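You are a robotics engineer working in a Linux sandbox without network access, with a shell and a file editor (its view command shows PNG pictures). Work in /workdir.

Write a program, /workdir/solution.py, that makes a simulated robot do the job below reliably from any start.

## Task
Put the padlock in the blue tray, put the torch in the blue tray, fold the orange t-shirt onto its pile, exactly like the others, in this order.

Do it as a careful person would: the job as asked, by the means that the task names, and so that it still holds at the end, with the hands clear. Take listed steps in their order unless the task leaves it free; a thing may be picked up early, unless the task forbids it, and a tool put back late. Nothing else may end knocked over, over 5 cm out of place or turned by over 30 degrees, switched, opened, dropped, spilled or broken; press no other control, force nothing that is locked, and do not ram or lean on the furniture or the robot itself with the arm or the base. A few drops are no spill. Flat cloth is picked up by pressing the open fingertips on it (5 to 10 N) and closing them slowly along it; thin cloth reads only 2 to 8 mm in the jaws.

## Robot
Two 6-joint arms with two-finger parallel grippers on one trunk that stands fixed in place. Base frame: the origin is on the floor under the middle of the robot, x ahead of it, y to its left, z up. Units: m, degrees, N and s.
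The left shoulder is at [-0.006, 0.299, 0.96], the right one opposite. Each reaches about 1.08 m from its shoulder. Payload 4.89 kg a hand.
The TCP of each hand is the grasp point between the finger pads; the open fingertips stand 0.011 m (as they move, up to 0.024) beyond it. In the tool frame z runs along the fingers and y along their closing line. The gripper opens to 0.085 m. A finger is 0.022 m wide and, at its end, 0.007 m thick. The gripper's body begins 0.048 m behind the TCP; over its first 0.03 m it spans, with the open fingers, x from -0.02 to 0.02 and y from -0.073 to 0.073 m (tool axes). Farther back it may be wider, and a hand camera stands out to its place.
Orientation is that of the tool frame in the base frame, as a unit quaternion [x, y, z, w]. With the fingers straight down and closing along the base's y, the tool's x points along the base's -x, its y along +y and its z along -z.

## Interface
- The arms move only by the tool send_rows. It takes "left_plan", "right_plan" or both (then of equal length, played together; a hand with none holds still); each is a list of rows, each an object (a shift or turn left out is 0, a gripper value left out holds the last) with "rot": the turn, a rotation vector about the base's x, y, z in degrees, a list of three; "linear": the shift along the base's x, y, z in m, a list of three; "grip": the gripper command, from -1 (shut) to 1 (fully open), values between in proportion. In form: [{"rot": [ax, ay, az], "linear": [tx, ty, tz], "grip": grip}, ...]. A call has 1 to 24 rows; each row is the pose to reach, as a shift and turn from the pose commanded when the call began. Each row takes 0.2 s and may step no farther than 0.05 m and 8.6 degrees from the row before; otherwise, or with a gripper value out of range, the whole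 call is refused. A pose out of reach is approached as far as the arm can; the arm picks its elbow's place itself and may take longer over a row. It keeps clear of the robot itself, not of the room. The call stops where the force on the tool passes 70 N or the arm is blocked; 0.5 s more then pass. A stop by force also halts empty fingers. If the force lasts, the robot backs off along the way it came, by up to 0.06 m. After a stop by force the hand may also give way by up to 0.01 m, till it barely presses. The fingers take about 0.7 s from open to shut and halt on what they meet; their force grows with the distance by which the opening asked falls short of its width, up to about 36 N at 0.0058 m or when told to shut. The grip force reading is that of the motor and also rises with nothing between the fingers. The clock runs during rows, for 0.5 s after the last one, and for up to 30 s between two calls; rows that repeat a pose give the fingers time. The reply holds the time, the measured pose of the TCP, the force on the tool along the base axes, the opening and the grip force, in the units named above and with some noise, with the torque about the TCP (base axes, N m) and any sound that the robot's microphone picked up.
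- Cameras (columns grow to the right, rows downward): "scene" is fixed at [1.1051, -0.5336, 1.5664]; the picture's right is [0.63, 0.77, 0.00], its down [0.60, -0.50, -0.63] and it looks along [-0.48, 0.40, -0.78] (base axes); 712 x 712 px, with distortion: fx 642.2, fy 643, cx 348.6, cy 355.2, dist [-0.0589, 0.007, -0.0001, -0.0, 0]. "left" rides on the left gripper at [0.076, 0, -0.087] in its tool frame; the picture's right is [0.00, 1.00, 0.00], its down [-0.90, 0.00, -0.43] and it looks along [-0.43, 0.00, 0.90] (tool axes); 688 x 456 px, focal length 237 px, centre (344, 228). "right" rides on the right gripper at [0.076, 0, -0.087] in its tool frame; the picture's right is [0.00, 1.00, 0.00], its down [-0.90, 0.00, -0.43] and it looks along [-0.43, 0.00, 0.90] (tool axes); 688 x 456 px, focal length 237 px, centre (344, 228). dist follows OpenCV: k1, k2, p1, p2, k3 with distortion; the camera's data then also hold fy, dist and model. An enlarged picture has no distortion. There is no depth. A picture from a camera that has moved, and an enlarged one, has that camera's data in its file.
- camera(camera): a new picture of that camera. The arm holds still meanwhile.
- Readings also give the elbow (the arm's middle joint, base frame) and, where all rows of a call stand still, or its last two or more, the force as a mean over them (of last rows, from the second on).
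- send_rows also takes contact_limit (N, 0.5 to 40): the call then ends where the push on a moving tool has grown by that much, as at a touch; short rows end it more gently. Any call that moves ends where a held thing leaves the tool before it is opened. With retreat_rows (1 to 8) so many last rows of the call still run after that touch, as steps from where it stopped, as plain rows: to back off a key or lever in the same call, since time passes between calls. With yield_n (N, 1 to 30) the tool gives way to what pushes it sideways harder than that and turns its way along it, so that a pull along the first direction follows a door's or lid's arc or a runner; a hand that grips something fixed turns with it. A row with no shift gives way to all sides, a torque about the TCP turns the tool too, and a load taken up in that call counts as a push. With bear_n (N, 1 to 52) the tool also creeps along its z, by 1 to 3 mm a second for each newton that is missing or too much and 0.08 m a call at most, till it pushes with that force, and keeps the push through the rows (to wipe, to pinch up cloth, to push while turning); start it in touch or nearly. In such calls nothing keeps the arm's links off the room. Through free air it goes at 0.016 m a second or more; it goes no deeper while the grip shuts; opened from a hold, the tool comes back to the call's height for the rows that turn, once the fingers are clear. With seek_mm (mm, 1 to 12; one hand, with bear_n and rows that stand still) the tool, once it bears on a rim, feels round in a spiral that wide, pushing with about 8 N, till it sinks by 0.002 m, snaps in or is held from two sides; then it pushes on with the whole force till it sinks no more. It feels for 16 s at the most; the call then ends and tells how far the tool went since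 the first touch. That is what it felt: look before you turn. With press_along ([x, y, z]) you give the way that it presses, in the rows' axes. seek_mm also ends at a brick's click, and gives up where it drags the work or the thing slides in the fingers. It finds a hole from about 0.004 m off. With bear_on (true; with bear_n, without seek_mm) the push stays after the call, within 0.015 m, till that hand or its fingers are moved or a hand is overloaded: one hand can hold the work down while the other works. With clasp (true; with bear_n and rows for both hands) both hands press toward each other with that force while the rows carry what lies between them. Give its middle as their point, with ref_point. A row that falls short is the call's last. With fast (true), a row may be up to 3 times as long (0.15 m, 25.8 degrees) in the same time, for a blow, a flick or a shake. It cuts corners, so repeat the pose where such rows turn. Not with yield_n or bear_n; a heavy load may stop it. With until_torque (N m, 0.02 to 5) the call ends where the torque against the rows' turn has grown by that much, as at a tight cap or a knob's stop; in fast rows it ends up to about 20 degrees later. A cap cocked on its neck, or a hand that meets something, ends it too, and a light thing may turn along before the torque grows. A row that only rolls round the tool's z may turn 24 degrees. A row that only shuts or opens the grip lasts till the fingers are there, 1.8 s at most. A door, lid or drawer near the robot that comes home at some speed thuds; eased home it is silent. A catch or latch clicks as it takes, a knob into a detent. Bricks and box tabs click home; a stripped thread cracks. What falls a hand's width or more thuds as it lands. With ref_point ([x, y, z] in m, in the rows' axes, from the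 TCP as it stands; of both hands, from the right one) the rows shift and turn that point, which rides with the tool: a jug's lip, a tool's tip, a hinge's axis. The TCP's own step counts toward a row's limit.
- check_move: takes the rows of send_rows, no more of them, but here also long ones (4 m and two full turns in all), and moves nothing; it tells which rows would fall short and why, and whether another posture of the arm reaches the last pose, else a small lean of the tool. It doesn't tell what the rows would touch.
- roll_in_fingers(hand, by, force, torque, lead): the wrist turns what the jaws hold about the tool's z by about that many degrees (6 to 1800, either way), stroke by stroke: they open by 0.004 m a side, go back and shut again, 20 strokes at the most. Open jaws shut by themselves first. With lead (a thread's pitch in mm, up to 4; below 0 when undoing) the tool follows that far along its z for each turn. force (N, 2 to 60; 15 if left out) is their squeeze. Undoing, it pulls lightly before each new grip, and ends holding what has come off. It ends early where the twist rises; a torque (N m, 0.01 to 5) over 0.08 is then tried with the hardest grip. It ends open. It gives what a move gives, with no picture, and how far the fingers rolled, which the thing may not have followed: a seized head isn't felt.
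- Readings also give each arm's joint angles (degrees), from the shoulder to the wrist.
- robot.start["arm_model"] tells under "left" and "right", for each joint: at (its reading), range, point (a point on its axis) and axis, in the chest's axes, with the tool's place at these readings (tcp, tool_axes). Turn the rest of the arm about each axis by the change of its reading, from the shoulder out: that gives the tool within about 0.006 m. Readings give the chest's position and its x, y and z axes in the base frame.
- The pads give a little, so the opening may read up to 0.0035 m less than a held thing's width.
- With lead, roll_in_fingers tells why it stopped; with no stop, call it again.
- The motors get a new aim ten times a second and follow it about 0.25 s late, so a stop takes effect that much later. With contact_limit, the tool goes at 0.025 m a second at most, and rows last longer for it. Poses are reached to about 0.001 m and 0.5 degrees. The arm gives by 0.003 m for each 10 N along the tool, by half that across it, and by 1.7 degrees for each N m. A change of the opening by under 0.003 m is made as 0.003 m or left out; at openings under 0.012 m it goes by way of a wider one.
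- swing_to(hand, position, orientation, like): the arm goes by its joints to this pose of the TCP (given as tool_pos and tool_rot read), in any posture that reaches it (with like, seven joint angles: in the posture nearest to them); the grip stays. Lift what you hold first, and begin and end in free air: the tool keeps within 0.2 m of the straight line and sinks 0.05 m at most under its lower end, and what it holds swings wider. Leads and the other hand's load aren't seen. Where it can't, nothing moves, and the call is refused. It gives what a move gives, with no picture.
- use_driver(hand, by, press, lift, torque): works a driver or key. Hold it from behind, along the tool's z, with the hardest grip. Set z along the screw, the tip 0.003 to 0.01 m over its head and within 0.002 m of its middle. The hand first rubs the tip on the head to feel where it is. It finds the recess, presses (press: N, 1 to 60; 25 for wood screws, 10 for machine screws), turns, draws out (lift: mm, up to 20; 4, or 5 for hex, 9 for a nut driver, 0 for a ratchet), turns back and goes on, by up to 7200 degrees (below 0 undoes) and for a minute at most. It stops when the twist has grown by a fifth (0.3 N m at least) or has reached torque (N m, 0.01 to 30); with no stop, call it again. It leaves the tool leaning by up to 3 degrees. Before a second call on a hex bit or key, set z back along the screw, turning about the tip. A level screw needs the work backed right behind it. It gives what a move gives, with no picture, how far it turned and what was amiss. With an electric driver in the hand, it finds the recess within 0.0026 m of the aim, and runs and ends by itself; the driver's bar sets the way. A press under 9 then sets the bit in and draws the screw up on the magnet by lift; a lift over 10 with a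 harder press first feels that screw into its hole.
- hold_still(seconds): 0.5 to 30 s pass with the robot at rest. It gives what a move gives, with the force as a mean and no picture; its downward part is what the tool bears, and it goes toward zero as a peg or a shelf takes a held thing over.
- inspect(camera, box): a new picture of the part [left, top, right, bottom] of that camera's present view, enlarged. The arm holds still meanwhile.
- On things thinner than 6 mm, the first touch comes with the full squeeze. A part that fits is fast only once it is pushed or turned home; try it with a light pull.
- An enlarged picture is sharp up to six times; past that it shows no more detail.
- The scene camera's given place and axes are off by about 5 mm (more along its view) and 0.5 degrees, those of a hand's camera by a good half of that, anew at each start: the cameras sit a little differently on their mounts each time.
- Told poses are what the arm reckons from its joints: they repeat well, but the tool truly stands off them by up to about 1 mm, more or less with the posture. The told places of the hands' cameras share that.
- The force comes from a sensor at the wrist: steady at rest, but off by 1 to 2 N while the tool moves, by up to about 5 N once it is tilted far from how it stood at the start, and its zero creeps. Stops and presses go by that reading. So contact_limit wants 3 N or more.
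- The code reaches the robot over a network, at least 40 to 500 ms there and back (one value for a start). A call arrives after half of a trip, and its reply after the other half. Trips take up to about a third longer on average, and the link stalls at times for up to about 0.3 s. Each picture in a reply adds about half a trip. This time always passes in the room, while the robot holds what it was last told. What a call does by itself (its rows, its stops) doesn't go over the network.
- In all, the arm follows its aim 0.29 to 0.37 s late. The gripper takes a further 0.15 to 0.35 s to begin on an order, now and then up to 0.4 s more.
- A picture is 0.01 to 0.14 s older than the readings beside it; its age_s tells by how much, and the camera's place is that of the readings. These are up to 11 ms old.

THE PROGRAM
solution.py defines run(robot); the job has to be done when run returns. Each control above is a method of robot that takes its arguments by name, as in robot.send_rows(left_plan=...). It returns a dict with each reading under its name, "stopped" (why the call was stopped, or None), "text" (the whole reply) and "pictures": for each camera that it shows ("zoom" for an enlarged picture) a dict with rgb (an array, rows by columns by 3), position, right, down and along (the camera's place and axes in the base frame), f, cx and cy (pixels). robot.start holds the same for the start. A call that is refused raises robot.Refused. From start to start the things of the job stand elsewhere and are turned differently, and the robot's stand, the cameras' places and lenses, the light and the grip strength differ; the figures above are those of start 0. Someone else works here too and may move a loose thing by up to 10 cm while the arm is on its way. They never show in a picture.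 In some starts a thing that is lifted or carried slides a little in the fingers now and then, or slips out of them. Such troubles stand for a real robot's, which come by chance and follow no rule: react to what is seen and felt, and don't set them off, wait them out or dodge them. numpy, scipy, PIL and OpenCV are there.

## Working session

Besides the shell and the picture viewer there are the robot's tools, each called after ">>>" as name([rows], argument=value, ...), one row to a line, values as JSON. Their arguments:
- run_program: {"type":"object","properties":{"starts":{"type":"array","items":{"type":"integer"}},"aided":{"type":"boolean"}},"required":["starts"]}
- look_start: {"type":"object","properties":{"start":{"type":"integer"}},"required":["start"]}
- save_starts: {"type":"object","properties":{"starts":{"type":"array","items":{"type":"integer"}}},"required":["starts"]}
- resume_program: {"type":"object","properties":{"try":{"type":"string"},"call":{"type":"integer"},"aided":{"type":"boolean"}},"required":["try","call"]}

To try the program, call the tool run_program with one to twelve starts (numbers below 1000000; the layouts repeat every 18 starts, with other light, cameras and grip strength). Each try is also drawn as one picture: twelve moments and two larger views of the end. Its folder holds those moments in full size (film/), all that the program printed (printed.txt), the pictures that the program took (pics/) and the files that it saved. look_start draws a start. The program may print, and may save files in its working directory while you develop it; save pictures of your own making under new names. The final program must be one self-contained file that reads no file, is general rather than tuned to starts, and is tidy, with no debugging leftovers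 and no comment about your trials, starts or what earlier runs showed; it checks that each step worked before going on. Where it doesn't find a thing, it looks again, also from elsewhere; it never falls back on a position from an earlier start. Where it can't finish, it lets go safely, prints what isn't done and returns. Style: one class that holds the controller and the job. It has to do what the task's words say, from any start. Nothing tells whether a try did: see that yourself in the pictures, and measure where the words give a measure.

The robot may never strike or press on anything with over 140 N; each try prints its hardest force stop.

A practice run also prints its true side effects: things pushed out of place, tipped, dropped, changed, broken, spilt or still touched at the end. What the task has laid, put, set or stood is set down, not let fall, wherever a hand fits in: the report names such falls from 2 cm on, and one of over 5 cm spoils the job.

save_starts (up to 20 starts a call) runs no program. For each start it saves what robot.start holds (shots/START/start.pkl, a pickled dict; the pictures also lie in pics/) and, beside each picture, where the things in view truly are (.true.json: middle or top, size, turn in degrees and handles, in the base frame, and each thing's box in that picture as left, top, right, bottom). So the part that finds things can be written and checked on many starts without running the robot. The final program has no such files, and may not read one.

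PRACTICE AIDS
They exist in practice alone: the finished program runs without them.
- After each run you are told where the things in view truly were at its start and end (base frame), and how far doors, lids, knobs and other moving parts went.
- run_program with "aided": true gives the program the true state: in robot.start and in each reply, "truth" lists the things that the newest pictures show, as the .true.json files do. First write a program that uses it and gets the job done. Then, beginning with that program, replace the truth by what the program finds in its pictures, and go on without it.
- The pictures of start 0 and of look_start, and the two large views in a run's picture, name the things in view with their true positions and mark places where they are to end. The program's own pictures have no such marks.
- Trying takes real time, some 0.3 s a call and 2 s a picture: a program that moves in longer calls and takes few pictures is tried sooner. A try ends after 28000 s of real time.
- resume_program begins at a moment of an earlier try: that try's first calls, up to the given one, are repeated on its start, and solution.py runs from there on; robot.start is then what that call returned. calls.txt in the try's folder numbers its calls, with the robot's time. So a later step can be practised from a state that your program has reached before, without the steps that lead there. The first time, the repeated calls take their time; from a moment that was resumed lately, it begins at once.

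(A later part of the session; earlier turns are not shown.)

```bash
cd /workdir && sed -n 900,1200p core.py
```

```text
        low, high = (self.edge - 0.1, self.low - 0.3), (self.edge + 0.7, self.high + 0.2)
        view, nearest = None, None
        for picture in pictures:
            part, camera = plan_view(picture, low, high, 0.0025, z), picture["position"]
            raised = camera[:2] + (corners(self.pile) - camera[:2]) * (camera[2] - z) / (camera[2] - TABLE - PILE_HEIGHT)
            hull = cv2.convexHull(((np.vstack([raised, corners(self.pile)]) - low) / 0.0025)[:, ::-1].astype(np.int32))
            part["seen"] &= ~grown(cv2.fillConvexPoly(np.zeros(part["seen"].shape, np.uint8), hull, 1), 7)
            distance = np.where(part["seen"], np.hypot(part["x"] - camera[0], part["y"] - camera[1]), np.inf)
            if view is None:
                view, nearest = part, distance
            else:
                view["rgb"][distance < nearest] = part["rgb"][distance < nearest]
                view["seen"] |= part["seen"]
        view["seen"] &= view["x"] > self.edge
        view["known"] = shrunk(view["seen"], 4)
        found = pieces(view, grown(shrunk(colour_mask(view, "cloth"), 1), 1), 0.004)
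        if not found:
            raise Setback("the shirt is not to be seen")
        view["shirt"] = found[0]
        return view

    def slide_tray(self, shift):
        """Takes the tray by the rim at its left end and slides it over the table."""
        along = toward(90 + wrap(self.tray["yaw"] - 90, 180))
        rim = at(self.tray["middle"], TABLE + TRAY_RIM + 0.011) + 0.083 * along
        goal = rim + at(shift, 0)
        for lean in range(0, 44, 4):
            rotation = turned(heading(along) - 90, lean)
            if all(reachable("left", place + rise * UP, rotation, 20) for place in (rim, goal) for rise in (0, 0.06)):
                break
        else:
            raise Setback("the tray is out of reach")
        self.travel(left=[(rim + 0.06 * UP, rotation, 0.03), (), ()])
        self.move(left=(rim + 0.025 * UP,))
        if not self.move(left=(rim,), contact_limit=8):
            self.grip("left", 0)
            if 0.001 < self.opening("left") < 0.012:
                self.move(0.03, left=[(goal,), ()])
                self.tray = dict(self.tray, middle=self.tray["middle"] + shift)
        self.move(0.03, left=[(None, None, 0.03), (), (self.position("left") + 0.06 * UP,)])

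    def move_tray(self, goal):
        for _ in range(4):
            self.tray = self.look_closely("left", find_tray, self.tray, 0.3)
            if gap(self.tray["middle"], goal) < 0.02:
                return
            self.slide_tray(goal - self.tray["middle"])
        raise Setback("the tray does not slide")

    def look_at_pile(self, guess):
        """Finds the pile near a guess; returns the picture."""
        self.travel(right=self.viewpoint("right", guess["middle"], 0.46, guess["yaw"] + 90), rest=1)
        picture, height = self.picture("right"), PILE_HEIGHT + 0.008 * self.loaded
        low, high = guess["middle"] - 0.34, guess["middle"] + 0.34
        rough = find_pile(picture, low, high, 0.005, guess["yaw"] + np.arange(-45, 46, 5), height)
        if rough is None:
            raise Setback("the pile is not to be seen")
        self.pile = find_pile(picture, low, high, 0.0025, rough["yaw"] + np.arange(-4, 5), height) or rough
        return picture

    def slide_pile(self, goal):
        """Slides the pile along an arc: by pressing on its top or, once the shirt is on it, with the fingertips on its side."""
        pile, loaded, turn = self.pile, self.loaded, goal["yaw"] - self.pile["yaw"]
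        course = heading(goal["middle"] - pile["middle"]) - pile["yaw"] - turn / 2
        length = gap(goal["middle"], pile["middle"]) / np.sinc(turn / 360)
        turn = np.clip(turn, -125 * length, 125 * length)
        slant = wrap(course, 90)
        if loaded and abs(slant) > 28:
            length *= np.cos(np.radians(slant)) / np.cos(np.radians(28))
            course, slant = course - slant + 28 * np.sign(slant), 28 * np.sign(slant)
        side = pile["yaw"] + course - slant
        contact = -0.045 * np.radians(turn) / length * toward(course + 90)[:2]
        twist = heading(at(pile["middle"] + goal["middle"], 0) / 2 - shoulder("right")) - turn / 2
        if loaded:
            normal, half = toward(course - slant)[:2], np.array([PILE_LENGTH, PILE_WIDTH]) / 2
            contact -= toward(course)[:2] * (contact @ normal + half @ np.abs(normal)) / np.cos(np.radians(slant))
            contact = np.where(np.abs(normal) > 0.5, contact - 0.02 * normal, np.clip(contact, 0.06 - half, half - 0.06))
            twist += wrap(side - twist, 180)
        shares = np.linspace(0, 1, int(length / 0.035) + 2 if loaded else 9)
        frames = [dict(yaw=pile["yaw"] + share * turn, middle=pile["middle"] + share * length * np.sinc(share * turn / 360)
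                       * toward(pile["yaw"] + course + share * turn / 2)[:2]) for share in shares]
        spots = [at(placed(frame, *contact), TABLE + (0.002 if loaded else PILE_HEIGHT)) for frame in frames]
        outward = heading(spots[len(spots) // 2] - shoulder("right")) - turn / 2
        for lean in range(0, 40, 3):
            rotations = [from_attitude([*(lean * toward(outward + swing) + 10 * loaded * toward(side + swing))[:2], twist + swing])
                         for swing in shares * turn]
            way = [(tcp_for(spot, rotation, OPEN) + 0.046 * abs(rotation.apply([0, 1.0, 0])[2]) * UP, rotation)
                   for spot, rotation in zip(spots, rotations)]
            if all(reachable("right", *pose, 16) for pose in way):
                break
        else:
            raise Setback("the pile is out of reach")
        behind = -0.04 * toward(side) if loaded else 0.006 * UP
        self.travel(right=[(way[0][0] + behind + 0.08 * UP, way[0][1], OPEN), (way[0][0] + behind + 0.02 * UP,), (way[0][0] + behind,)])
        if loaded:
            self.move(0.042, right=way)
        else:
            self.move(right=way[0], bear_n=10, rest=5)
            sunk = (self.position("right") - way[0][0]) * UP
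            self.move(0.025, right=[(position + sunk, rotation) for position, rotation in way[1:]], bear_n=10)
        behind = -0.025 * toward(side + turn) if loaded else 0.01 * UP
        here = self.position("right") + behind
        self.travel(right=[(here,), held("right", here + 0.09 * UP, self.twist("right"))])
        return frames[-1]

    def move_pile(self, goal):
        """Slides the pile in stages, with a look after each, till it is near the goal."""
        for _ in range(6):
            offset, turn = goal["middle"] - self.pile["middle"], goal["yaw"] - self.pile["yaw"]
            if np.linalg.norm(offset) < (0.024 if self.loaded else 0.018):
                break
            share = 0.6 if self.loaded and np.linalg.norm(offset) > 0.15 else 1
            self.look_at_pile(self.slide_pile(dict(middle=self.pile["middle"] + share * offset, yaw=self.pile["yaw"] + share * turn)))

    def make_room(self):
        """Slides the tray and the pile apart as far as the spread shirt needs."""
        self.look_at_pile(self.pile)
        self.homes = self.homes or dict(tray=self.tray, pile=self.pile)
        ys = corners(self.tray)[:, 1]
        shift = min(max(0.5, corners(self.homes["pile"])[:, 1].max() + 0.95) - ys.min(), self.end - 0.02 - ys.max())
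        if shift > 0.03:
            self.move_tray(self.tray["middle"] + (0, shift))
        self.high = corners(self.tray)[:, 1].min()
        lack = max(0.9 - self.high, 0.35) + corners(self.homes["pile"])[:, 1].max()
        self.move_pile(dict(self.homes["pile"], middle=self.homes["pile"]["middle"] - (0, lack + 0.02 if lack > 0.02 else 0)))
        self.low = corners(self.pile)[:, 1].max()
        self.centre = min(max(0.08 * (self.edge > 0.57), self.low + 0.44), self.high - 0.41)

    def holds_cloth(self, hand):
        return 0.0008 < self.opening(hand) < 0.02

    def haul(self, holding, step=0.075, **ways):
        """Moves with cloth in these hands."""
        if self.move(step, **ways) or not all(map(self.holds_cloth, holding)):
            raise Setback("the shirt slipped out of the jaws")

    def pinch(self, opening=PINCH, **grasps):
        """Presses the open fingertips on the cloth at these poses and shuts them."""
        rise = tip_length(0) - tip_length(opening)
        self.travel(**{hand: [(position + 0.05 * UP, rotation, opening), (position + 0.02 * UP,), (position + 0.005 * UP,),
                              (position,), (), (position + rise * UP, None, 0), (), (), (), ()]
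                       for hand, (position, rotation) in grasps.items()})
        if not all(map(self.holds_cloth, grasps)):
            raise Setback("a pinch missed the shirt")

    def tip_grasp(self, hand, view, tip, prefer=0.0):
        """The pose for pinching a point of the outline, just inside it."""
        inward = inward_at(view, tip)
        return pinch_pose(hand, tip + 0.022 * inward, heading(inward), PINCH, prefer)

    def within_reach(self, view, hand):
        """The points of the shirt's outline that this hand can pinch on the table."""
        outline = view["shirt"]["outline"]
        return outline[(outline[:, 0] > self.edge + 0.025) & (np.linalg.norm(outline - shoulder(hand)[:2], axis=1) < 1.03)]

    def take_heap(self, pictures):
        """Takes the shirt with the right hand by the top of its heap, if it lies in one."""
        view = self.cloth_view(*pictures, z=TABLE + 0.07)
        mask = view["shirt"]["mask"]
        middle = (view["x"][mask].mean(), view["y"][mask].mean())
        if view["shirt"]["area"] > 0.07 or gap(middle, shoulder("right")) > 1.0:
            return False
        position, rotation = pinch_pose("right", middle, 0, 0.06, floor=TABLE + 0.075)
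        self.travel(left=self.park("left"), right=(*above("right", position, rotation), 0.06))
        self.travel(right=[(position + 0.06 * UP, rotation), (position + 0.035 * UP,), (position + 0.015 * UP,),
                           (position,), (position + 0.002 * UP, None, 0), (), (), (), ()])
        return self.holds_cloth("right")

    def take_tip(self, view, tip, hands=HANDS):
        """Pinches a point of the outline with the first of these hands that reaches it; returns that hand."""
        for hand in hands:
            if gap(tip, shoulder(hand)) < 1.01:
                grasp = self.tip_grasp(hand, view, tip)
                self.travel(**{hand: above(hand, *grasp), OTHER[hand]: self.park(OTHER[hand])})
                self.pinch(**{hand: grasp})
                return hand
        raise Setback("the shirt is out of reach")

    def take_lowest(self, hand, taker, length):
        """Lets the shirt hang from a hand, trails its lowest end on the table and pinches that end with the taker."""
        side, other = SIDE[hand], OTHER[hand]
        x = self.edge + 0.1
        limit = 0.42 - np.sqrt(0.8 ** 2 - (x - 0.06) ** 2)
        top = np.array([x, side * max(side * self.centre - 0.15, limit), 1.56])
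        z = TABLE + length - 0.24

        def fits(place):
            return self.low - 0.1 < place[1] < self.high - 0.14 and gap(place, shoulder(hand)) < span(z) - 0.02

        options = [(far, angle) for far in np.arange(0.15, 0.46, 0.02) for angle in range(0, 80, 5)
                   if fits(top + far * toward(side * angle))]
        far, angle = max(options, key=lambda option: option[0] + 0.002 * option[1], default=(0.15, 0))
        direction = toward(side * angle)
        here = self.position(hand)
        way = [here + 0.06 * UP, at(here * 0.3 + top * 0.7, 1.1), top, top,
               at(top + 0.12 * far * direction, TABLE + length + 0.04), at(top + 0.8 * far * direction, z), at(top + far * direction, z)]
        twists = np.interp(range(7), (0, 2), (self.twist(hand), heading(top - shoulder(hand))))
        away = (np.array([0.55, top[1] - 0.48 * side, 1.15]), turned(40 * side, 10))
        self.haul([hand], 0.085, **{hand: [held(hand, place, twist) for place, twist in zip(way, twists)],
                                    other: [(None, None, OPEN), away, (), (), (), (),
                                            self.viewpoint(other, top - 0.02 * direction, 0.36, 40 * side)]}, rest=1)
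        view = self.cloth_view(self.picture(other))
        position, rotation = self.tip_grasp(taker, view, extreme(view["shirt"]["outline"], -direction))
        if taker == hand:
            place = at(np.maximum(way[-1][:2] - 0.06 * direction[:2], (0, self.low + 0.08)), TABLE + 0.09)
            self.travel(**{hand: held(hand, place, self.twist(hand)), other: self.park(other)})
            self.let_go(**{hand: (*above(hand, position, rotation), PINCH)})
        self.pinch(**{taker: (position, rotation)})

    def pair(self, x, z, width, margin=0.0, twists=None):
        """Poses that hold the fingertips side by side, no farther out than each reaches."""
        ys = {hand: self.centre + side * width / 2 for hand, side in SIDE.items()}
        return {hand: tips_at(hand, np.array([min(x, farthest(hand, y, z) - margin), y, z]), twists[hand] if twists else self.twist(hand))
                for hand, y in ys.items()}

    def haul_pair(self, *pairs, rest=0):
        self.haul(HANDS, rest=rest, **{hand: [pair[hand] for pair in pairs] for hand in HANDS})

    def held_width(self):
        return np.linalg.norm(self.tips("left") - self.tips("right"))

    def stretch(self, left_turn=None):
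        """Lifts the shirt between the hands and draws them apart till it is taut; returns the width to hold it at.

        So that the cloth is not wrung, the hands turn with the line between them, or the left by as much as its corner will.
        """
        turn = wrap(90 - heading(self.tips("left") - self.tips("right")))
        twists = {hand: np.clip(self.twist(hand) + turn, -100, 100) for hand in HANDS}
        if left_turn is not None:
            twists["left"] = np.clip(self.twist("left") + left_turn, -100, 140)
        width = min(0.68, self.held_width() - 0.02)
        self.haul_pair(self.raised(0.06), self.pair(self.edge + 0.16, 1.08, width, twists=twists),
                       self.pair(self.edge - 0.01, 1.33, width, twists=twists), rest=1)
        extra = np.array([0, 0.84 - self.held_width(), 0]) / 2
        self.move(**{hand: (self.position(hand) + side * extra,) for hand, side in SIDE.items()}, contact_limit=3)
        if not all(map(self.holds_cloth, HANDS)):
            raise Setback("the shirt slipped out of the jaws")
        return self.held_width() - 0.02

    def raised(self, rise):
        return {hand: held(hand, self.position(hand) + rise * UP, self.twist(hand)) for hand in HANDS}

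    def tips(self, hand):
        return self.position(hand) + tip_length(0) * self.rotation(hand).apply(UP)

    def letting_go(self, hand):
        """Waypoints that open the jaws a little and draw them out of the cloth."""
        along = self.rotation(hand).apply(UP)
        back = self.position(hand) - 0.03 * along + 0.01 * UP
        return [(None, None, 0.035), (back,), (back - 0.06 * along, None, OPEN)]

    def let_go(self, **goals):
        """Lets go of the cloth, parts the hands and takes them to these poses."""
        ways = {hand: self.letting_go(hand) if self.opening(hand) < 0.03 else [(self.position(hand),)] * 3 for hand in goals}
        if abs(self.position("left")[1] - self.position("right")[1]) < 0.25:
            for hand, way in ways.items():
                way.append((way[-1][0] + (-0.03, 0.1 * SIDE[hand], 0.02),))
        self.travel(**{hand: way + [goals[hand]] for hand, way in ways.items()}, rest=1)

    def look_down(self, y):
        """Lets go with both hands and maps the shirt from above, on either side of y."""
        self.let_go(**{hand: self.viewpoint(hand, (self.edge + 0.25, y + 0.19 * side), 0.48, 90 * side)
                       for hand, side in SIDE.items()})
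        pictures = {hand: self.picture(hand) for hand in HANDS}
        return dict(self.cloth_view(*pictures.values()), pictures=pictures)

    def lay_by_ends(self, hand, length, sleeve=False):
        """From any hold to a sleeve in the right hand and the opposite hem corner in the left; lays the shirt so."""
        self.turns = 0
        if not sleeve:
            self.take_lowest(hand, "right", length)
        self.take_lowest("right", "left", 0.72)
        width = self.stretch()
        self.haul_pair(self.pair(self.edge - 0.02, 1.18, width), self.pair(self.edge + 0.49, TABLE + 0.035, width, 0.02), rest=1)

    def two_grasps(self, view, left, right):
        return dict(left=self.tip_grasp("left", view, left, None),
                    right=self.tip_grasp("right", view, right, wrap(heading(left - right) - 90) - 30))

    def take_two(self, view, left, right):
        """Pinches a hem corner and another point of the outline and stretches the shirt; returns the width to hold it at."""
        self.pinch(**self.two_grasps(view, left, right))
        return self.stretch(wrap(-40 - heading(inward_at(view, left))))

    def take_shoulder(self, width):
        """From the hem's corners: trails the shoulders onto the table and takes the left one with the right hand."""
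        edge = self.edge
        far = min(edge + 0.45, *(farthest(hand, self.centre + side * width / 2, TABLE + 0.35) for hand, side in SIDE.items()))
        height = 0.825 - (far - edge)
        self.haul_pair(*(self.pair(x, TABLE + rise, width) for x, rise in (
            (edge - 0.05, 0.72), (edge - 0.06, height + 0.05), (far, height), (far, 0.16))))
        aside = held("left", self.position("left") + (-0.02, 0.37 - width / 2, 0.03), self.twist("left"))
        self.haul(["left"], left=[(), (), (), aside], rest=1,
                  right=self.letting_go("right") + [self.viewpoint("right", (edge + 0.2, self.centre), 0.42)])
        view = self.cloth_view(self.picture("right"))
        outline, neck = self.within_reach(view, "right"), find_neck(view, 180, 35)
        if not len(outline):
            raise Setback("the shirt's shoulder is out of reach")
        tip = nearest_on(outline, on_shirt(neck, *BY_NECK)) if neck["misfit"] < 0.004 else extreme(outline, (-1, 0.6))
        self.pinch(right=self.tip_grasp("right", view, tip, -40))
        return self.stretch(180)
```

```bash
cd /workdir && sed -n 1200,1500p core.py
```

```text
        return self.stretch(180)

    def lay_by_side(self, width):
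        """Draws the shirt, held by one of its sides, over the table's edge; the collar comes down last, without dragging."""
        edge = self.edge
        self.turns += 1
        far = np.clip(farthest("left", self.centre, TABLE) + 0.08, edge + 0.48, edge + 0.52)
        self.haul_pair(*(self.pair(x, TABLE + height, width, margin) for x, height, margin in (
            (edge - 0.06, 0.56, 0), (edge - 0.05, 0.37, 0), (edge + 0.12, 0.26, 0), (far - 0.11, 0.2, 0.12), (far - 0.045, 0.1, 0.055),
            (far, 0.026, 0))), rest=1)

    def lay_again(self, view, collar):
        """Lays the shirt out anew by the best points that its outline shows; False if it shows none.

        Laying it by its near side turns it over. Held by the neck, it comes down with the other sleeve well on the
        table; held by that sleeve, it comes down whole. So the first hold serves for face down, the second for face up.
        """
        outlines = {hand: self.within_reach(view, hand) for hand in HANDS}
        if not all(map(len, outlines.values())):
            return False
        ends = {hand: extreme(outlines[hand], (1, side)) for hand, side in SIDE.items()}
        neck = find_neck(view, 0, 180)
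        if self.turns and collar and neck["misfit"] > NECK_FITS and abs(wrap(collar["yaw"] + 90)) < 22:
            neck = dict(collar, misfit=0)
        front, aligned = face_up(view, neck), abs(wrap(neck["yaw"] + 90)) < 22
        likely = aligned or (abs(wrap(neck["yaw"])) > 100 and find_hem_corner(view, ends, neck)[1] is None)
        neck = neck if neck["misfit"] < (0.0056 if front else NECK_MAY_FIT if likely else NECK_FITS) else None
        hem = neck and near_corner(outlines["left"], neck, 0.64, 0.2, -1)
        sleeve = neck and near_corner(outlines["right"], neck, 0.14, 0.3, 0.6)
        halved = neck and hem is None and aligned and front
        corner, joined = (None, None) if halved else find_hem_corner(view, ends, neck)
        if hem_is_near(view):
            self.lay_by_side(self.take_shoulder(self.take_two(view, *(extreme(outlines[hand], (-2, SIDE[hand])) for hand in HANDS))))
        elif hem is not None and abs(wrap(neck["yaw"] + 110)) < 45 and (front or joined != "left" or gap(corner, hem) < 0.1):
            top = nearest_on(outlines["right"], on_shirt(neck, *(BY_NECK if front else BY_SLEEVE)))
            self.lay_by_side(self.take_two(view, hem, top))
        elif (joined == "left" and ends["left"][1] - corner[1] > 0.1 and gap(corner, shoulder("right")) < 1.02
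              and arms_gap(self.two_grasps(view, ends["left"], corner)) > ARMS_APART):
            width = self.take_two(view, ends["left"], corner)
            self.lay_by_side(self.take_shoulder(width) if width < 0.48 else width)
        elif joined:
            self.lay_by_ends(self.take_tip(view, corner), 0.76)
        elif sleeve is not None:
            self.lay_by_ends(self.take_tip(view, sleeve, ["right"]), 0.76, True)
        else:
            return False
        return True

    def lay_afresh(self, view):
        """Takes the shirt by the top of its heap, or else by the point that stands out most, and lays it by its ends."""
        if self.take_heap(view["pictures"].values()):
            return self.lay_by_ends("right", 0.52)
        outline = view["shirt"]["outline"]
        near = np.min([np.linalg.norm(outline - shoulder(hand)[:2], axis=1) for hand in HANDS], axis=0) < 1.0
        points = outline[near & (outline[:, 0] > self.edge + 0.025)]
        if not len(points):
            raise Setback("the shirt is out of reach")
        self.lay_by_ends(self.take_tip(view, points[np.argmax(np.linalg.norm(points - outline.mean(axis=0), axis=1))]), 0.72)

    def spread(self, anew):
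        """Lays the shirt out till it is flat and face up, its collar to the right; returns the view and the neck's frame.

        With anew, it is laid again even if it lies so already.
        """
        failures, self.turns = 0, 0
        for count in itertools.takewhile(self.has_time, itertools.count()):
            view = self.look_down(self.centre)
            neck = find_front(view)
            if neck and (count or not anew) and lies_flat(view, neck, min(0.035, 0.02 + 0.001 * count)):
                return view, neck
            try:
                if failures > 1 or self.turns > (4 if neck else 6) or view["shirt"]["area"] < 0.085 or not self.lay_again(view, neck):
                    self.lay_afresh(view)
                failures = 0
            except Setback:
                failures += 1
                self.put_down()
        raise Setback("the shirt does not come to lie flat")

    def guide(self, frames, offsets, step=0.06, rest=0):
        """Leads both hands' fingertips along, each at its offset from these frames, at the frames' heights and leans."""
        self.haul(HANDS, step, rest=rest, **{
            hand: [tips_at(hand, at(placed(frame, offsets[hand]), frame["z"]), frame["yaw"], frame["leans"].get(hand, 0))
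                   for frame in frames] for hand in HANDS})

    def take_half_line(self, neck, ends, near, far):
        """Pinches both ends of the line across the shirt's middle, first drawing the far end within reach by the near one.

        Returns where the near end then is, and the hands' leans.
        """
        yaw, back = heading(ends[1] - ends[0]), unit(ends[0] - on_shirt(neck, 0.325))
        for draw, near_lean, far_lean in itertools.product(np.arange(0, 0.16, 0.01), (0, 12), (36, 28, 20, 12)):
            spots, leans = dict(zip((near, far), ends + draw * back)), {near: near_lean, far: far_lean}
            if gap(spots[far], shoulder(far)) < 1.03 and ARMS_APART < min(
                    arms_gap({hand: pinch_pose(hand, spots[hand], yaw, PINCH, least=leans[hand]) for hand in HANDS}),
                    arms_gap({hand: tips_at(hand, at(spots[hand], TABLE + 0.06), yaw, leans[hand]) for hand in HANDS})):
                break
        else:
            raise Setback("the shirt's far side is out of reach")
        for hand, spot in ((near, ends[0]), (far, spots[far])):
            grasp = pinch_pose(hand, spot, yaw, PINCH, least=leans[hand])
            self.travel(**{hand: held(hand, grasp[0] + (0, 0.04 * SIDE[hand], 0.12), yaw, leans[hand])})
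            self.pinch(**{hand: grasp})
            if hand == near and draw:
                raised = self.position(near) + 0.01 * UP
                self.haul([near], 0.025, **{near: [(raised,), (raised + draw * at(back, 0),)]})
        return spots[near], leans

    def fold_in_half(self, view, neck):
        """Lifts the shirt across its middle and lays it down to the left, so that the collar's half is on top."""
        end = min(max(0.7 * (self.edge - 0.6), self.low + 0.07), self.high - 0.41)
        limits = {hand: min(farthest(hand, end - 0.03, 1.13), farthest(hand, end + 0.36, TABLE + 0.02)) for hand in HANDS}
        near, far = sorted(HANDS, key=limits.get)
        first, last = half_line(view["shirt"]["outline"], neck)
        across, yaw = in_frame(neck, first)[1], heading(last - first)
        width = min(gap(first, last), limits[far] - (self.edge + NEAREST_AXIS + across))
        start, leans = self.take_half_line(neck, np.array([first, first + width * unit(last - first)]), near, far)
        x = min(self.edge + 0.273 + across, limits[far] - width)
        hanging, offsets = np.array([x, end - 0.03]), {near: 0, far: width + 0.003}
        self.guide([dict(middle=start + (hanging - start) * share, yaw=yaw * (1 - share), z=TABLE + height, leans=lean)
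                    for share, height, lean in ((0, 0.06, leans), (0.6, 0.25, leans), (1, 0.4, {near: 36}))], offsets, rest=2)
        self.guide([dict(middle=np.array([x, end + shift]), yaw=0, z=TABLE + height, leans={near: 36})
                    for shift, height in ((-0.02, 0.365), (0.2, 0.155), (0.325, 0.045), (0.36, 0.016))], offsets, 0.05, 1)
        return dict(middle=np.array([x - across, end + NECK_DEPTH]), yaw=-90.0)

    def measure_half(self, neck):
        """The halved shirt's neck frame, how far down from the neck its fold lies, and its outline."""
        pictures = self.look_down(neck["middle"][1] + 0.15)["pictures"]
        view = self.cloth_view(*pictures.values(), z=TABLE + 0.008)
        outline, stations = view["shirt"]["outline"], np.linspace(-0.16, 0.12, 8)
        folds = ends_of(outline, neck, stations)[1]
        if not np.isfinite(folds).all():
            raise Setback("the halved shirt is not where it was laid")
        neck = dict(neck, yaw=neck["yaw"] + np.degrees(np.polyfit(stations, folds, 1)[0]))
        neck = find_collar(pictures["right"], neck, 0.07, TABLE + 0.008)
        length = np.median(ends_of(outline, neck, stations)[1])
        if neck["contrast"] < COLLAR_SHOWS or abs(length - 0.353) > 0.017 or not covers(view, neck, 0.07, 0.31, 0.34):
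            raise Setback("the shirt's halves do not lie evenly")
        return neck, length, outline

    def working_place(self, limit):
        """The nearest place for the pile, all of it right of y = limit, where both hands can lay the shirt on it."""
        middles = np.stack(np.meshgrid(self.edge + np.arange(0.17, 0.42, 0.01), np.arange(-0.65, -0.1, 0.01)), -1).reshape(-1, 2)
        needs = (("left", -0.16, -0.14, 0.985), ("right", 0.13, -0.14, 1.0), ("right", 0.13, 0.27, 1.02))
        options = []
        for yaw in np.arange(-50.0, 25.0, 2.5):
            spread = corners(dict(self.pile, middle=0, yaw=yaw)).max(axis=0)
            faults = [self.edge - middles[:, 0] + spread[0], middles[:, 1] + spread[1] - limit]
            faults += [np.linalg.norm(placed(dict(middle=middles, yaw=yaw), along, across) - shoulder(hand)[:2], axis=1) - reach
                       for hand, along, across, reach in needs]
            costs = (30 * np.maximum(faults, 0).sum(axis=0) + np.linalg.norm(middles - self.pile["middle"], axis=1)
                     + 0.004 * abs(yaw - self.pile["yaw"]))
            options.append((costs.min(), yaw, middles[np.argmin(costs)]))
        _, yaw, middle = min(options)
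        return dict(middle=middle, yaw=yaw)

    def take_fold_line(self, neck, length, outline):
        """Pinches all layers at both ends of the near side's fold line and lifts them a little.

        Returns the line's frame and each hand's place along the finished fold.
        """
        def grasp(hand, opening):
            return pinch_pose(hand, on_shirt(neck, downs[hand], -FOLD_LINE), neck["yaw"], opening, floor=TABLE + 0.0005)

        top, bottom = np.ravel(ends_of(outline, neck, [-FOLD_LINE]))
        downs = {"right": max(0.068, top + 0.028, 2 * length - SHIRT_LENGTH + 0.035), "left": bottom - 0.018}
        line = dict(neck, middle=on_shirt(neck, length / 2, -FOLD_LINE), z=TABLE + 0.06, leans={"left": 28})
        self.pinch(**{hand: grasp(hand, PINCH) for hand in HANDS})
        for shift, opening in ((0, None), (0.012, PINCH), (0.008, 0.054), (-0.012, 0.054)):
            if opening:
                downs["right"] += shift
                self.move(right=[(None, None, opening), (), (self.position("right") + 0.03 * UP,)])
                self.pinch(opening, right=grasp("right", opening))
            offsets = {hand: length / 2 - down + 0.01 - 0.002 * SIDE[hand] for hand, down in downs.items()}
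            if self.opening("right") > ALL_LAYERS:
                lying = {hand: (self.position(hand), self.rotation(hand)) for hand in HANDS}
                self.guide([line], offsets, rest=2)
                if self.opening("right") > ALL_LAYERS:
                    return line, offsets
                self.move(**lying)
        raise Setback("the shirt's lower half does not come between the jaws")

    def lay_on_pile(self, line, offsets):
        """Lifts the shirt by its fold line and lays it on the pile to and fro, so that both sides end underneath."""
        pile, top = self.pile, TABLE + PILE_HEIGHT
        over = placed(pile, 0, -0.056)
        self.guide([dict(line, middle=line["middle"] + (over - line["middle"]) * way, z=top + height,
                         yaw=line["yaw"] + (pile["yaw"] - line["yaw"]) * turn)
                    for way, turn, height in ((0.05, 0.03, 0.25), (0.2, 0.2, 0.44), (0.45, 0.45, 0.515),
                                              (0.75, 0.72, 0.515), (1, 1, 0.515))], offsets, rest=2)
        if self.opening("right") < ALL_LAYERS:
            raise Setback("the shirt's lower half slipped out of the jaws")
        self.loaded = True
        self.guide([dict(line, middle=placed(pile, 0, across), yaw=pile["yaw"], z=top + height)
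                    for across, height in TO_AND_FRO], offsets, 0.04, 1)
        self.let_go(left=self.park("left"), right=held("right", at(pile["middle"], 1.1), self.twist("right")))

    def fold_error(self):
        """By how much the laid shirt exceeds its pile at an edge or in size, or its collar is off the place of the others'."""
        pile, z = self.pile, TABLE + PILE_HEIGHT + 0.016
        picture = self.look_at_pile(pile)
        view = plan_view(picture, pile["middle"] - 0.32, pile["middle"] + 0.32, 0.002, z)
        points = in_frame(pile, pieces(view, shrunk(grown(colour_mask(view, "cloth"), 1), 1), 0.02)[0]["outline"])
        beyond = np.array([points.max(axis=0), -points.min(axis=0)]) - PILE_OUTLINE
        collar = find_collar(picture, dict(pile, middle=placed(pile, 0.165)), 0.05, z + 0.006)
        if collar["contrast"] < COLLAR_SHOWS:
            return np.inf
        return max(beyond.max(), beyond.sum(axis=0).max() - 0.002, np.abs(in_frame(pile, collar["middle"]) - (0.165, 0)).max())

    def fold_onto_pile(self, anew):
        """Halves the spread shirt, brings the pile within both hands' reach and lays the shirt on it."""
        guess = self.fold_in_half(*self.spread(anew))
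        for last in (False, True):
            neck, length, outline = self.measure_half(guess)
            self.look_at_pile(self.pile)
            self.move_pile(self.working_place(outline[:, 1].min() - 0.04))
            try:
                line, offsets = self.take_fold_line(neck, length, outline)
                break
            except Setback:
                if last:
                    raise
        self.lay_on_pile(line, offsets)

    def put_down(self):
        """Lets go of the cloth; what hangs from a hand is first laid on the clear part of the table."""
        holding = [hand for hand in HANDS if self.holds_cloth(hand) and self.tips(hand)[2] > TABLE + 0.02][-1:]
        self.let_go(**{hand: self.park(hand) for hand in HANDS if hand not in holding})
        for hand in holding:
            y, twist, here = min(0.12, self.high - 0.22), self.twist(hand), self.position(hand)
            way = (at(here, max(here[2], 1.2)), np.array([self.edge + 0.12, y, 1.48]), np.array([self.edge + 0.3, y, 0.82]))
            self.move(0.075, **{hand: [held(hand, place, twist) for place in way]})
            self.loaded = False
            self.let_go(**{hand: self.park(hand)})

    def clear_pile(self):
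        """Takes a badly laid shirt off the pile by a shoulder."""
        for along, across in ((0.1, -0.1), (0.1, 0.1), (0, 0)):
            grasp = pinch_pose("right", placed(self.pile, along, across), 0, PINCH, floor=TABLE + PILE_HEIGHT + 0.002)
            self.let_go(right=(*above("right", *grasp), PINCH))
            with contextlib.suppress(Setback):
                self.pinch(right=grasp)
                break
        self.put_down()
        self.loaded = False

    def put_back(self):
        """Returns the pile and the tray to where they stood."""
        self.put_down()
        self.look_at_pile(self.pile)
        self.move_pile(self.homes["pile"])
        self.travel(right=self.park("right"))
        self.move_tray(self.homes["tray"]["middle"])
        self.travel(left=self.park("left"))
        if gap(self.pile["middle"], self.homes["pile"]["middle"]) > 0.04:
            raise Setback("the pile is not back in its place")

    # ------------------------------------------------------------ the job

    def fold_shirt(self, count):
        if count:
            self.put_down()
        if self.loaded:
            self.clear_pile()
        self.make_room()
        self.fold_onto_pile(count % 3 == 2)
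        if self.fold_error() > (NEAT if self.now["time_s"] < PATIENCE / 2 else NEAT_ENOUGH):
            raise Setback("the shirt does not lie neatly on its pile")

    def has_time(self, _=None):
        return self.now["time_s"] < PATIENCE

    def attempt(self, what, step, times):
        """Repeats a step till it works; if it never does, prints what is not done and returns False."""
        for count in range(times):
            try:
                step(count)
                return True
            except Setback as setback:
                reason = setback
            if not self.has_time():
                break
        print(f"Not done: {what} ({reason}).")
        return False

    def work(self):
        steps = [("finding the things on the table", lambda count: self.survey(), 2),
                 ("putting the padlock in the tray", lambda count: self.put_in_tray("padlock", 1, count), 8),
                 ("putting the torch in the tray", lambda count: self.put_in_tray("torch", -1, count), 8),
                 ("folding the shirt onto its pile", self.fold_shirt, 12)]
        while steps and self.attempt(*steps.pop(0)):
            pass
        for what, *_ in steps:
            print(f"Not done: {what}.")
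        if self.homes:
            self.attempt("returning the pile and the tray", lambda count: self.put_back(), 3)


def run(robot):
    Job(robot).work()
```

>>> resume_program(try="020_start266", call=86, aided=true)

```text
start 266: the program ran to its end; ended at 252 s after 31 calls; force stops 0; side effects: crew pile was pushed out of place; crew tray was pushed out of place; picture: runs/021_start266/film.png
truly, at the start (base frame, m): padlock middle [0.702, 0.565, 0.749], turned 120.0 degrees; blue tray inside top [0.87, 0.4, 0.744], turned -90.0 degrees; torch middle [0.725, 0.459, 0.754], turned -88.0 degrees; orange t-shirt middle [0.916, -0.107, 0.781], its own corners (two of the hem, then the upper outer ends) [[0.803, -0.02, 0.742], [0.923, -0.089, 0.741], [0.81, -0.15, 0.743], [0.877, -0.009, 0.741]], the middle of its top edge [1.045, -0.162, 0.749], 13% lying open
truly, at the end (base frame, m): padlock middle [0.87, 0.674, 0.753], turned 90.0 degrees; blue tray inside top [0.87, 0.641, 0.744], turned -90.0 degrees; torch middle [0.871, 0.608, 0.758], turned -91.0 degrees; orange t-shirt middle [0.78, -0.255, 0.791], its own corners (two of the hem, then the upper outer ends) [[0.931, -0.265, 0.781], [0.931, -0.328, 0.781], [0.812, -0.202, 0.788], [0.837, -0.269, 0.783]], the middle of its top edge [0.956, -0.246, 0.781], 27% lying open; folded orange t-shirt middle [0.791, -0.249, 0.769], turned -89.0 degrees; folded orange t-shirt middle [0.797, -0.257, 0.749], turned -92.0 degrees
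fold error 0.015
0 {'name': 'orange t-shirt', 'centre': [0.78, -0.255, 0.791], 'corners': [[0.935, -0.391, 0.795], [0.949, -0.119, 0.799], [0.619, -0.143, 0.805], [0.628, -0.388, 0.8]], 'top_z': 0.818, 'own_corners': [[0.931, -0.265, 0.781], [0.931, -0.328, 0.781], [0.812, -0.202, 0.788], [0.837, -0.269, 0.783]], 'lies_open': 0.27, 'neck': [0.956, -0.246, 0.781]}
0 {'name': 'folded orange t-shirt', 'centre': [0.791, -0.249, 0.769], 'size': [0.286, 0.372, 0.02], 'yaw': -89.0, 'tilt': 0, 'foot_top_z': [0.76, 0.779]}
0 {'name': 'folded orange t-shirt', 'centre': [0.797, -0.257, 0.749], 'size': [0.286, 0.372, 0.02], 'yaw': -92.0, 'tilt': 0, 'foot_top_z': [0.736, 0.762]}
```

```bash
cd /workdir && cut -c1-260 runs/021_start266/log.txt | tail -70; cat devtail.py; cat mk.sh
```

```text
yc 0.08000000000000013 edge 0.6000000000000002 -0.3599999999999999 0.5569998931884765
PILE [0.9650000000000001, -0.5202835963256858] 7.0
[    2] t=182.9 let_go<look_down<spread<fold_onto_pile n=5 | l [0.851, 0.333, 1.123] F[0.0, 0.7, -0.2] w85.1 | r [0.831, -0.179, 1.122] F[-0.3, 0.2, 0.0] w85.1
   pic 114_left.png look_down<spread<fold_onto_pile [[1.09, 0.36, 0.749], [0.718, 0.443, 0.745], [0.584, -0.054, 0.644], [1.012, -0.196, 0.754]] [0.825, -0.243, 0.742] 0.86
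   pic 115_right.png look_down<spread<fold_onto_pile [[1.09, 0.36, 0.749], [0.718, 0.443, 0.745], [0.584, -0.054, 0.644], [1.012, -0.196, 0.754]] [0.825, -0.243, 0.742] 0.86
[    8] t=185.7 take_half_line<fold_in_half<fold_onto_pile n=5 | r [0.668, 0.076, 0.881] F[0.1, 0.5, -0.4] w85.1
[   39] t=189.4 pinch<take_half_line<fold_in_half<fold_onto_pile n=10 | r [0.668, 0.115, 0.767] F[0.4, 0.2, 4.0] w7.2
[   60] t=190.9 haul<take_half_line<fold_in_half<fold_onto_pile n=3 | r [0.64, 0.123, 0.774] F[1.3, 0.2, -0.2] w6.1
[   85] t=193.1 take_half_line<fold_in_half<fold_onto_pile n=6 | l [1.015, 0.096, 0.883] F[1.0, 0.2, -0.9] w85.1
[  119] t=196.2 pinch<take_half_line<fold_in_half<fold_onto_pile n=10 | l [1.015, 0.057, 0.768] F[0.4, 0.0, 1.8] w4.4
[  153] t=199.2 haul<guide<fold_in_half<fold_onto_pile n=11 | l [0.965, -0.02, 1.147] F[0.2, 0.4, -1.7] w4.0 | r [0.584, -0.038, 1.159] F[0.5, -1.0, -0.0] w4.0
[  198] t=202.9 haul<guide<fold_in_half<fold_onto_pile n=14 | l [0.982, 0.36, 0.78] F[-0.4, -0.8, 0.2] w4.0 | r [0.587, 0.349, 0.776] F[-0.9, -1.3, 0.8] w4.0
[  229] t=206.8 let_go<look_down<measure_half<measure_half n=11 | l [0.85, 0.428, 1.123] F[0.2, 0.8, -0.1] w85.1 | r [0.815, -0.092, 1.121] F[-0.6, 0.1, -0.1] w85.1
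   pic 126_left.png look_down<measure_half<measure_half<fold_onto_pile [[0.975, 0.088, 0.748], [0.612, 0.091, 0.742], [0.585, 0.19, 0.612], [0.981, 0.131, 0.761]] [0.803, 0.046, 0.742] 0.44
   pic 127_right.png look_down<measure_half<measure_half<fold_onto_pile [[0.975, 0.088, 0.748], [0.612, 0.091, 0.742], [0.585, 0.19, 0.612], [0.981, 0.131, 0.761]] [0.803, 0.046, 0.742] 0.44
HALF [0.7945, 0.0495] -89.7 0.0286 0.365
[  238] t=210.6 look_at_pile<fold_onto_pile n=11 | r [0.879, -0.453, 1.1] F[0.2, -0.1, -1.3] w85.1
   pic 129_right.png look_at_pile<fold_onto_pile [[0.975, 0.088, 0.748], [0.612, 0.091, 0.742], [0.585, 0.19, 0.612], [0.981, 0.131, 0.761]] [0.803, 0.046, 0.742] 0.44
[  244] t=213.3 slide_pile<move_pile<fold_onto_pile n=7 | r [0.952, -0.531, 0.788] F[-1.0, 0.5, 2.4] w85.1
[  248] t=215.3 slide_pile<move_pile<fold_onto_pile n=6 | r [0.952, -0.53, 0.786] F[-1.9, -0.9, 10.6] w85.7
[  265] t=219.3 slide_pile<move_pile<fold_onto_pile n=16 | r [0.768, -0.26, 0.786] F[4.5, -5.2, 10.2] w86.4
[  268] t=220.8 slide_pile<move_pile<fold_onto_pile n=2 | r [0.765, -0.258, 0.88] F[0.2, 0.1, 0.2] w85.1
[  271] t=222.8 look_at_pile<move_pile<fold_onto_pile n=6 | r [0.78, -0.187, 1.104] F[0.2, 0.1, -0.3] w85.1
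   pic 136_right.png look_at_pile<move_pile<fold_onto_pile [[0.975, 0.088, 0.748], [0.612, 0.091, 0.742], [0.585, 0.19, 0.612], [0.981, 0.131, 0.761]] [0.803, 0.046, 0.742] 0.44
[  316] t=228.5 pinch<take_fold_line<fold_onto_pile n=19 | l [0.658, 0.369, 0.768] F[0.2, 0.4, 8.3] w5.1 | r [0.659, 0.109, 0.769] F[-0.7, 0.4, 8.2] w6.8
[  340] t=230.3 haul<guide<take_fold_line<fold_onto_pile n=5 | l [0.645, 0.363, 0.816] F[0.8, -0.7, -0.3] w4.0 | r [0.658, 0.096, 0.819] F[0.1, 1.1, -0.6] w6.8
[  414] t=235.3 haul<guide<lay_on_pile<fold_onto_pile n=21 | l [0.618, -0.296, 1.3] F[2.2, -0.2, -0.7] w3.6 | r [0.88, -0.313, 1.304] F[-0.6, -0.9, -0.6] w5.1
[  497] t=241.8 haul<guide<lay_on_pile<fold_onto_pile n=24 | l [0.623, -0.29, 0.881] F[0.7, 0.3, -1.1] w3.6 | r [0.894, -0.299, 0.882] F[-0.3, 0.6, -0.4] w5.1
[  523] t=243.5 haul<guide<lay_on_pile<fold_onto_pile n=4 | l [0.623, -0.365, 0.817] F[1.6, 1.9, 0.9] w3.6 | r [0.895, -0.375, 0.819] F[-0.3, 1.8, 1.5] w5.1
[  554] t=248.8 let_go<lay_on_pile<fold_onto_pile n=15 | l [0.5, 0.549, 1.199] F[0.3, -0.2, -0.6] w85.1 | r [0.785, -0.255, 1.099] F[0.1, -0.1, 0.2] w85.1
LAID [0.7850000000000003, -0.2549999999999996] 0.0
[  556] t=250.8 look_at_pile<fold_error<fold_error n=6 | r [0.786, -0.192, 1.103] F[0.0, -0.4, -0.6] w85.1
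   pic 146_right.png look_at_pile<fold_error<fold_error [[0.931, -0.265, 0.781], [0.931, -0.328, 0.781], [0.812, -0.202, 0.788], [0.837, -0.269, 0.783]] [0.956, -0.246, 0.781] 0.27
ERROR 0.015 [0.7825000000000002, -0.2624999999999996] 2.0
   pic 147_scene.png fold_error [[0.931, -0.265, 0.781], [0.931, -0.328, 0.781], [0.812, -0.202, 0.788], [0.837, -0.269, 0.783]] [0.956, -0.246, 0.781] 0.27


# ======================= development wrapper
import os, re, time, traceback
LIMIT = @LIMIT@
class X(Job):
    def __init__(s, robot):
        s.t0=time.time(); s.f=open('log.txt','w'); s.truth={}; s.note(robot.start); super().__init__(robot)
        Setback.__init__=lambda e,*a: s.say('SETBACK',*a) or Exception.__init__(e,*a)
    def force(s,h): return np.array(s.now.get(h+'_mean force',s.now[h+'_contact_force']))
    def say(s,*a): print(*a,file=s.f,flush=True)
    def note(s,o):
        for t in o.get('truth') or []: s.truth[t['name']]=t
    def where(s):
        return '<'.join([f.name for f in traceback.extract_stack()[:-2] if f.name not in('send','play','move','travel','run','<module>','grip','picture','<lambda>','attempt','work','<dictcomp>','<listcomp>') and 'solution' in f.filename][::-1][:4])
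    def send(s,**plan):
        if time.time()-s.t0>LIMIT: raise TimeoutError
        r=super().send(**plan); o=s.now; s.note(o)
        hs=[h for h in HANDS if h+'_plan' in plan]
        s.say(f"[{time.time()-s.t0:5.0f}] t={o['time_s']} {s.where()} n={len(plan[hs[0]+'_plan'])}"+''.join(f" | {h[0]} {np.round(s.position(h),3).tolist()} F{np.round(s.force(h),1).tolist()} w{s.opening(h)*1000:.1f}" for h in hs))
        extra=[l for l in o['text'].split('\n') if not re.match(r'(time_s|left_|right_|chest|(left|right) joints allow|stops so far)',l)]
        if extra: s.say('     !!',extra)
        return r
    def picture(s,c):
        cam=s.robot.camera
        class R:
            def camera(_,camera):
                o=cam(camera=camera); s.note(o); return o
        rb=s.robot; s.robot=R()
        try: p=super().picture(c)
        finally: s.robot=rb
        t=s.truth.get('orange t-shirt')
        last=sorted(f for f in os.listdir('pics') if f.endswith('.png'))[-1]
        s.say('   pic',last,s.where(),*([t.get('own_corners'),t.get('neck'),t.get('lies_open')] if t else []))
        return p
    def make_room(s):
        super().make_room(); s.say('yc',s.centre,'edge',s.edge,s.low,s.high); s.say('PILE',s.pile['middle'].tolist(),s.pile['yaw'])
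    def measure_half(s,n):
        r=super().measure_half(n); s.say('HALF',r[0]['middle'].round(4).tolist(),round(r[0]['yaw'],1),round(r[0]['contrast'],4),round(r[1],4)); return r
    def fold_error(s):
        s.say('LAID',s.pile['middle'].tolist(),s.pile['yaw']); e=super().fold_error(); s.say('ERROR',round(e,4),s.pile['middle'].tolist(),s.pile['yaw']); s.picture('scene'); print('fold error',round(e,4)); return e
def run(robot):
    x=X(robot)
    try: x.work(); print('ended at',x.now['time_s'])
    except TimeoutError: print('timeout')
    except Exception: x.say(traceback.format_exc()); print(traceback.format_exc())
#!/bin/sh
cd /workdir; (cat core.py; sed "s/@LIMIT@/$1/" devtail.py) > solution.py; python3 -c "import solution"
```

View /workdir/runs/021_start266/film.png

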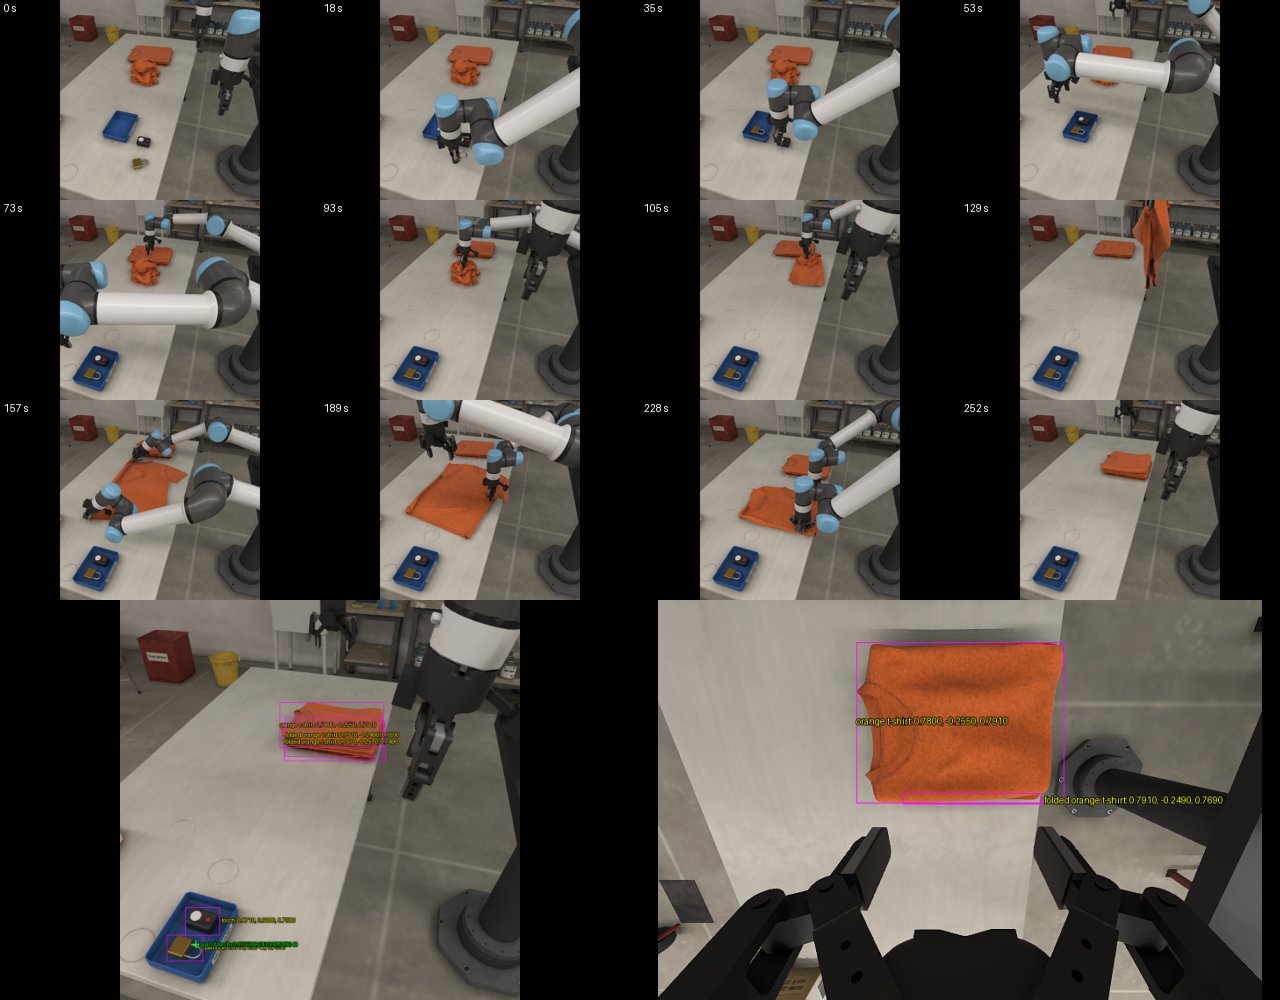

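```bash
cd /workdir && cp core.py core_022.py && ./mk.sh 7500 && tail -5 solution.py
```

```text
def run(robot):
    x=X(robot)
    try: x.work(); print('ended at',x.now['time_s'])
    except TimeoutError: print('timeout')
    except Exception: x.say(traceback.format_exc()); print(traceback.format_exc())
```

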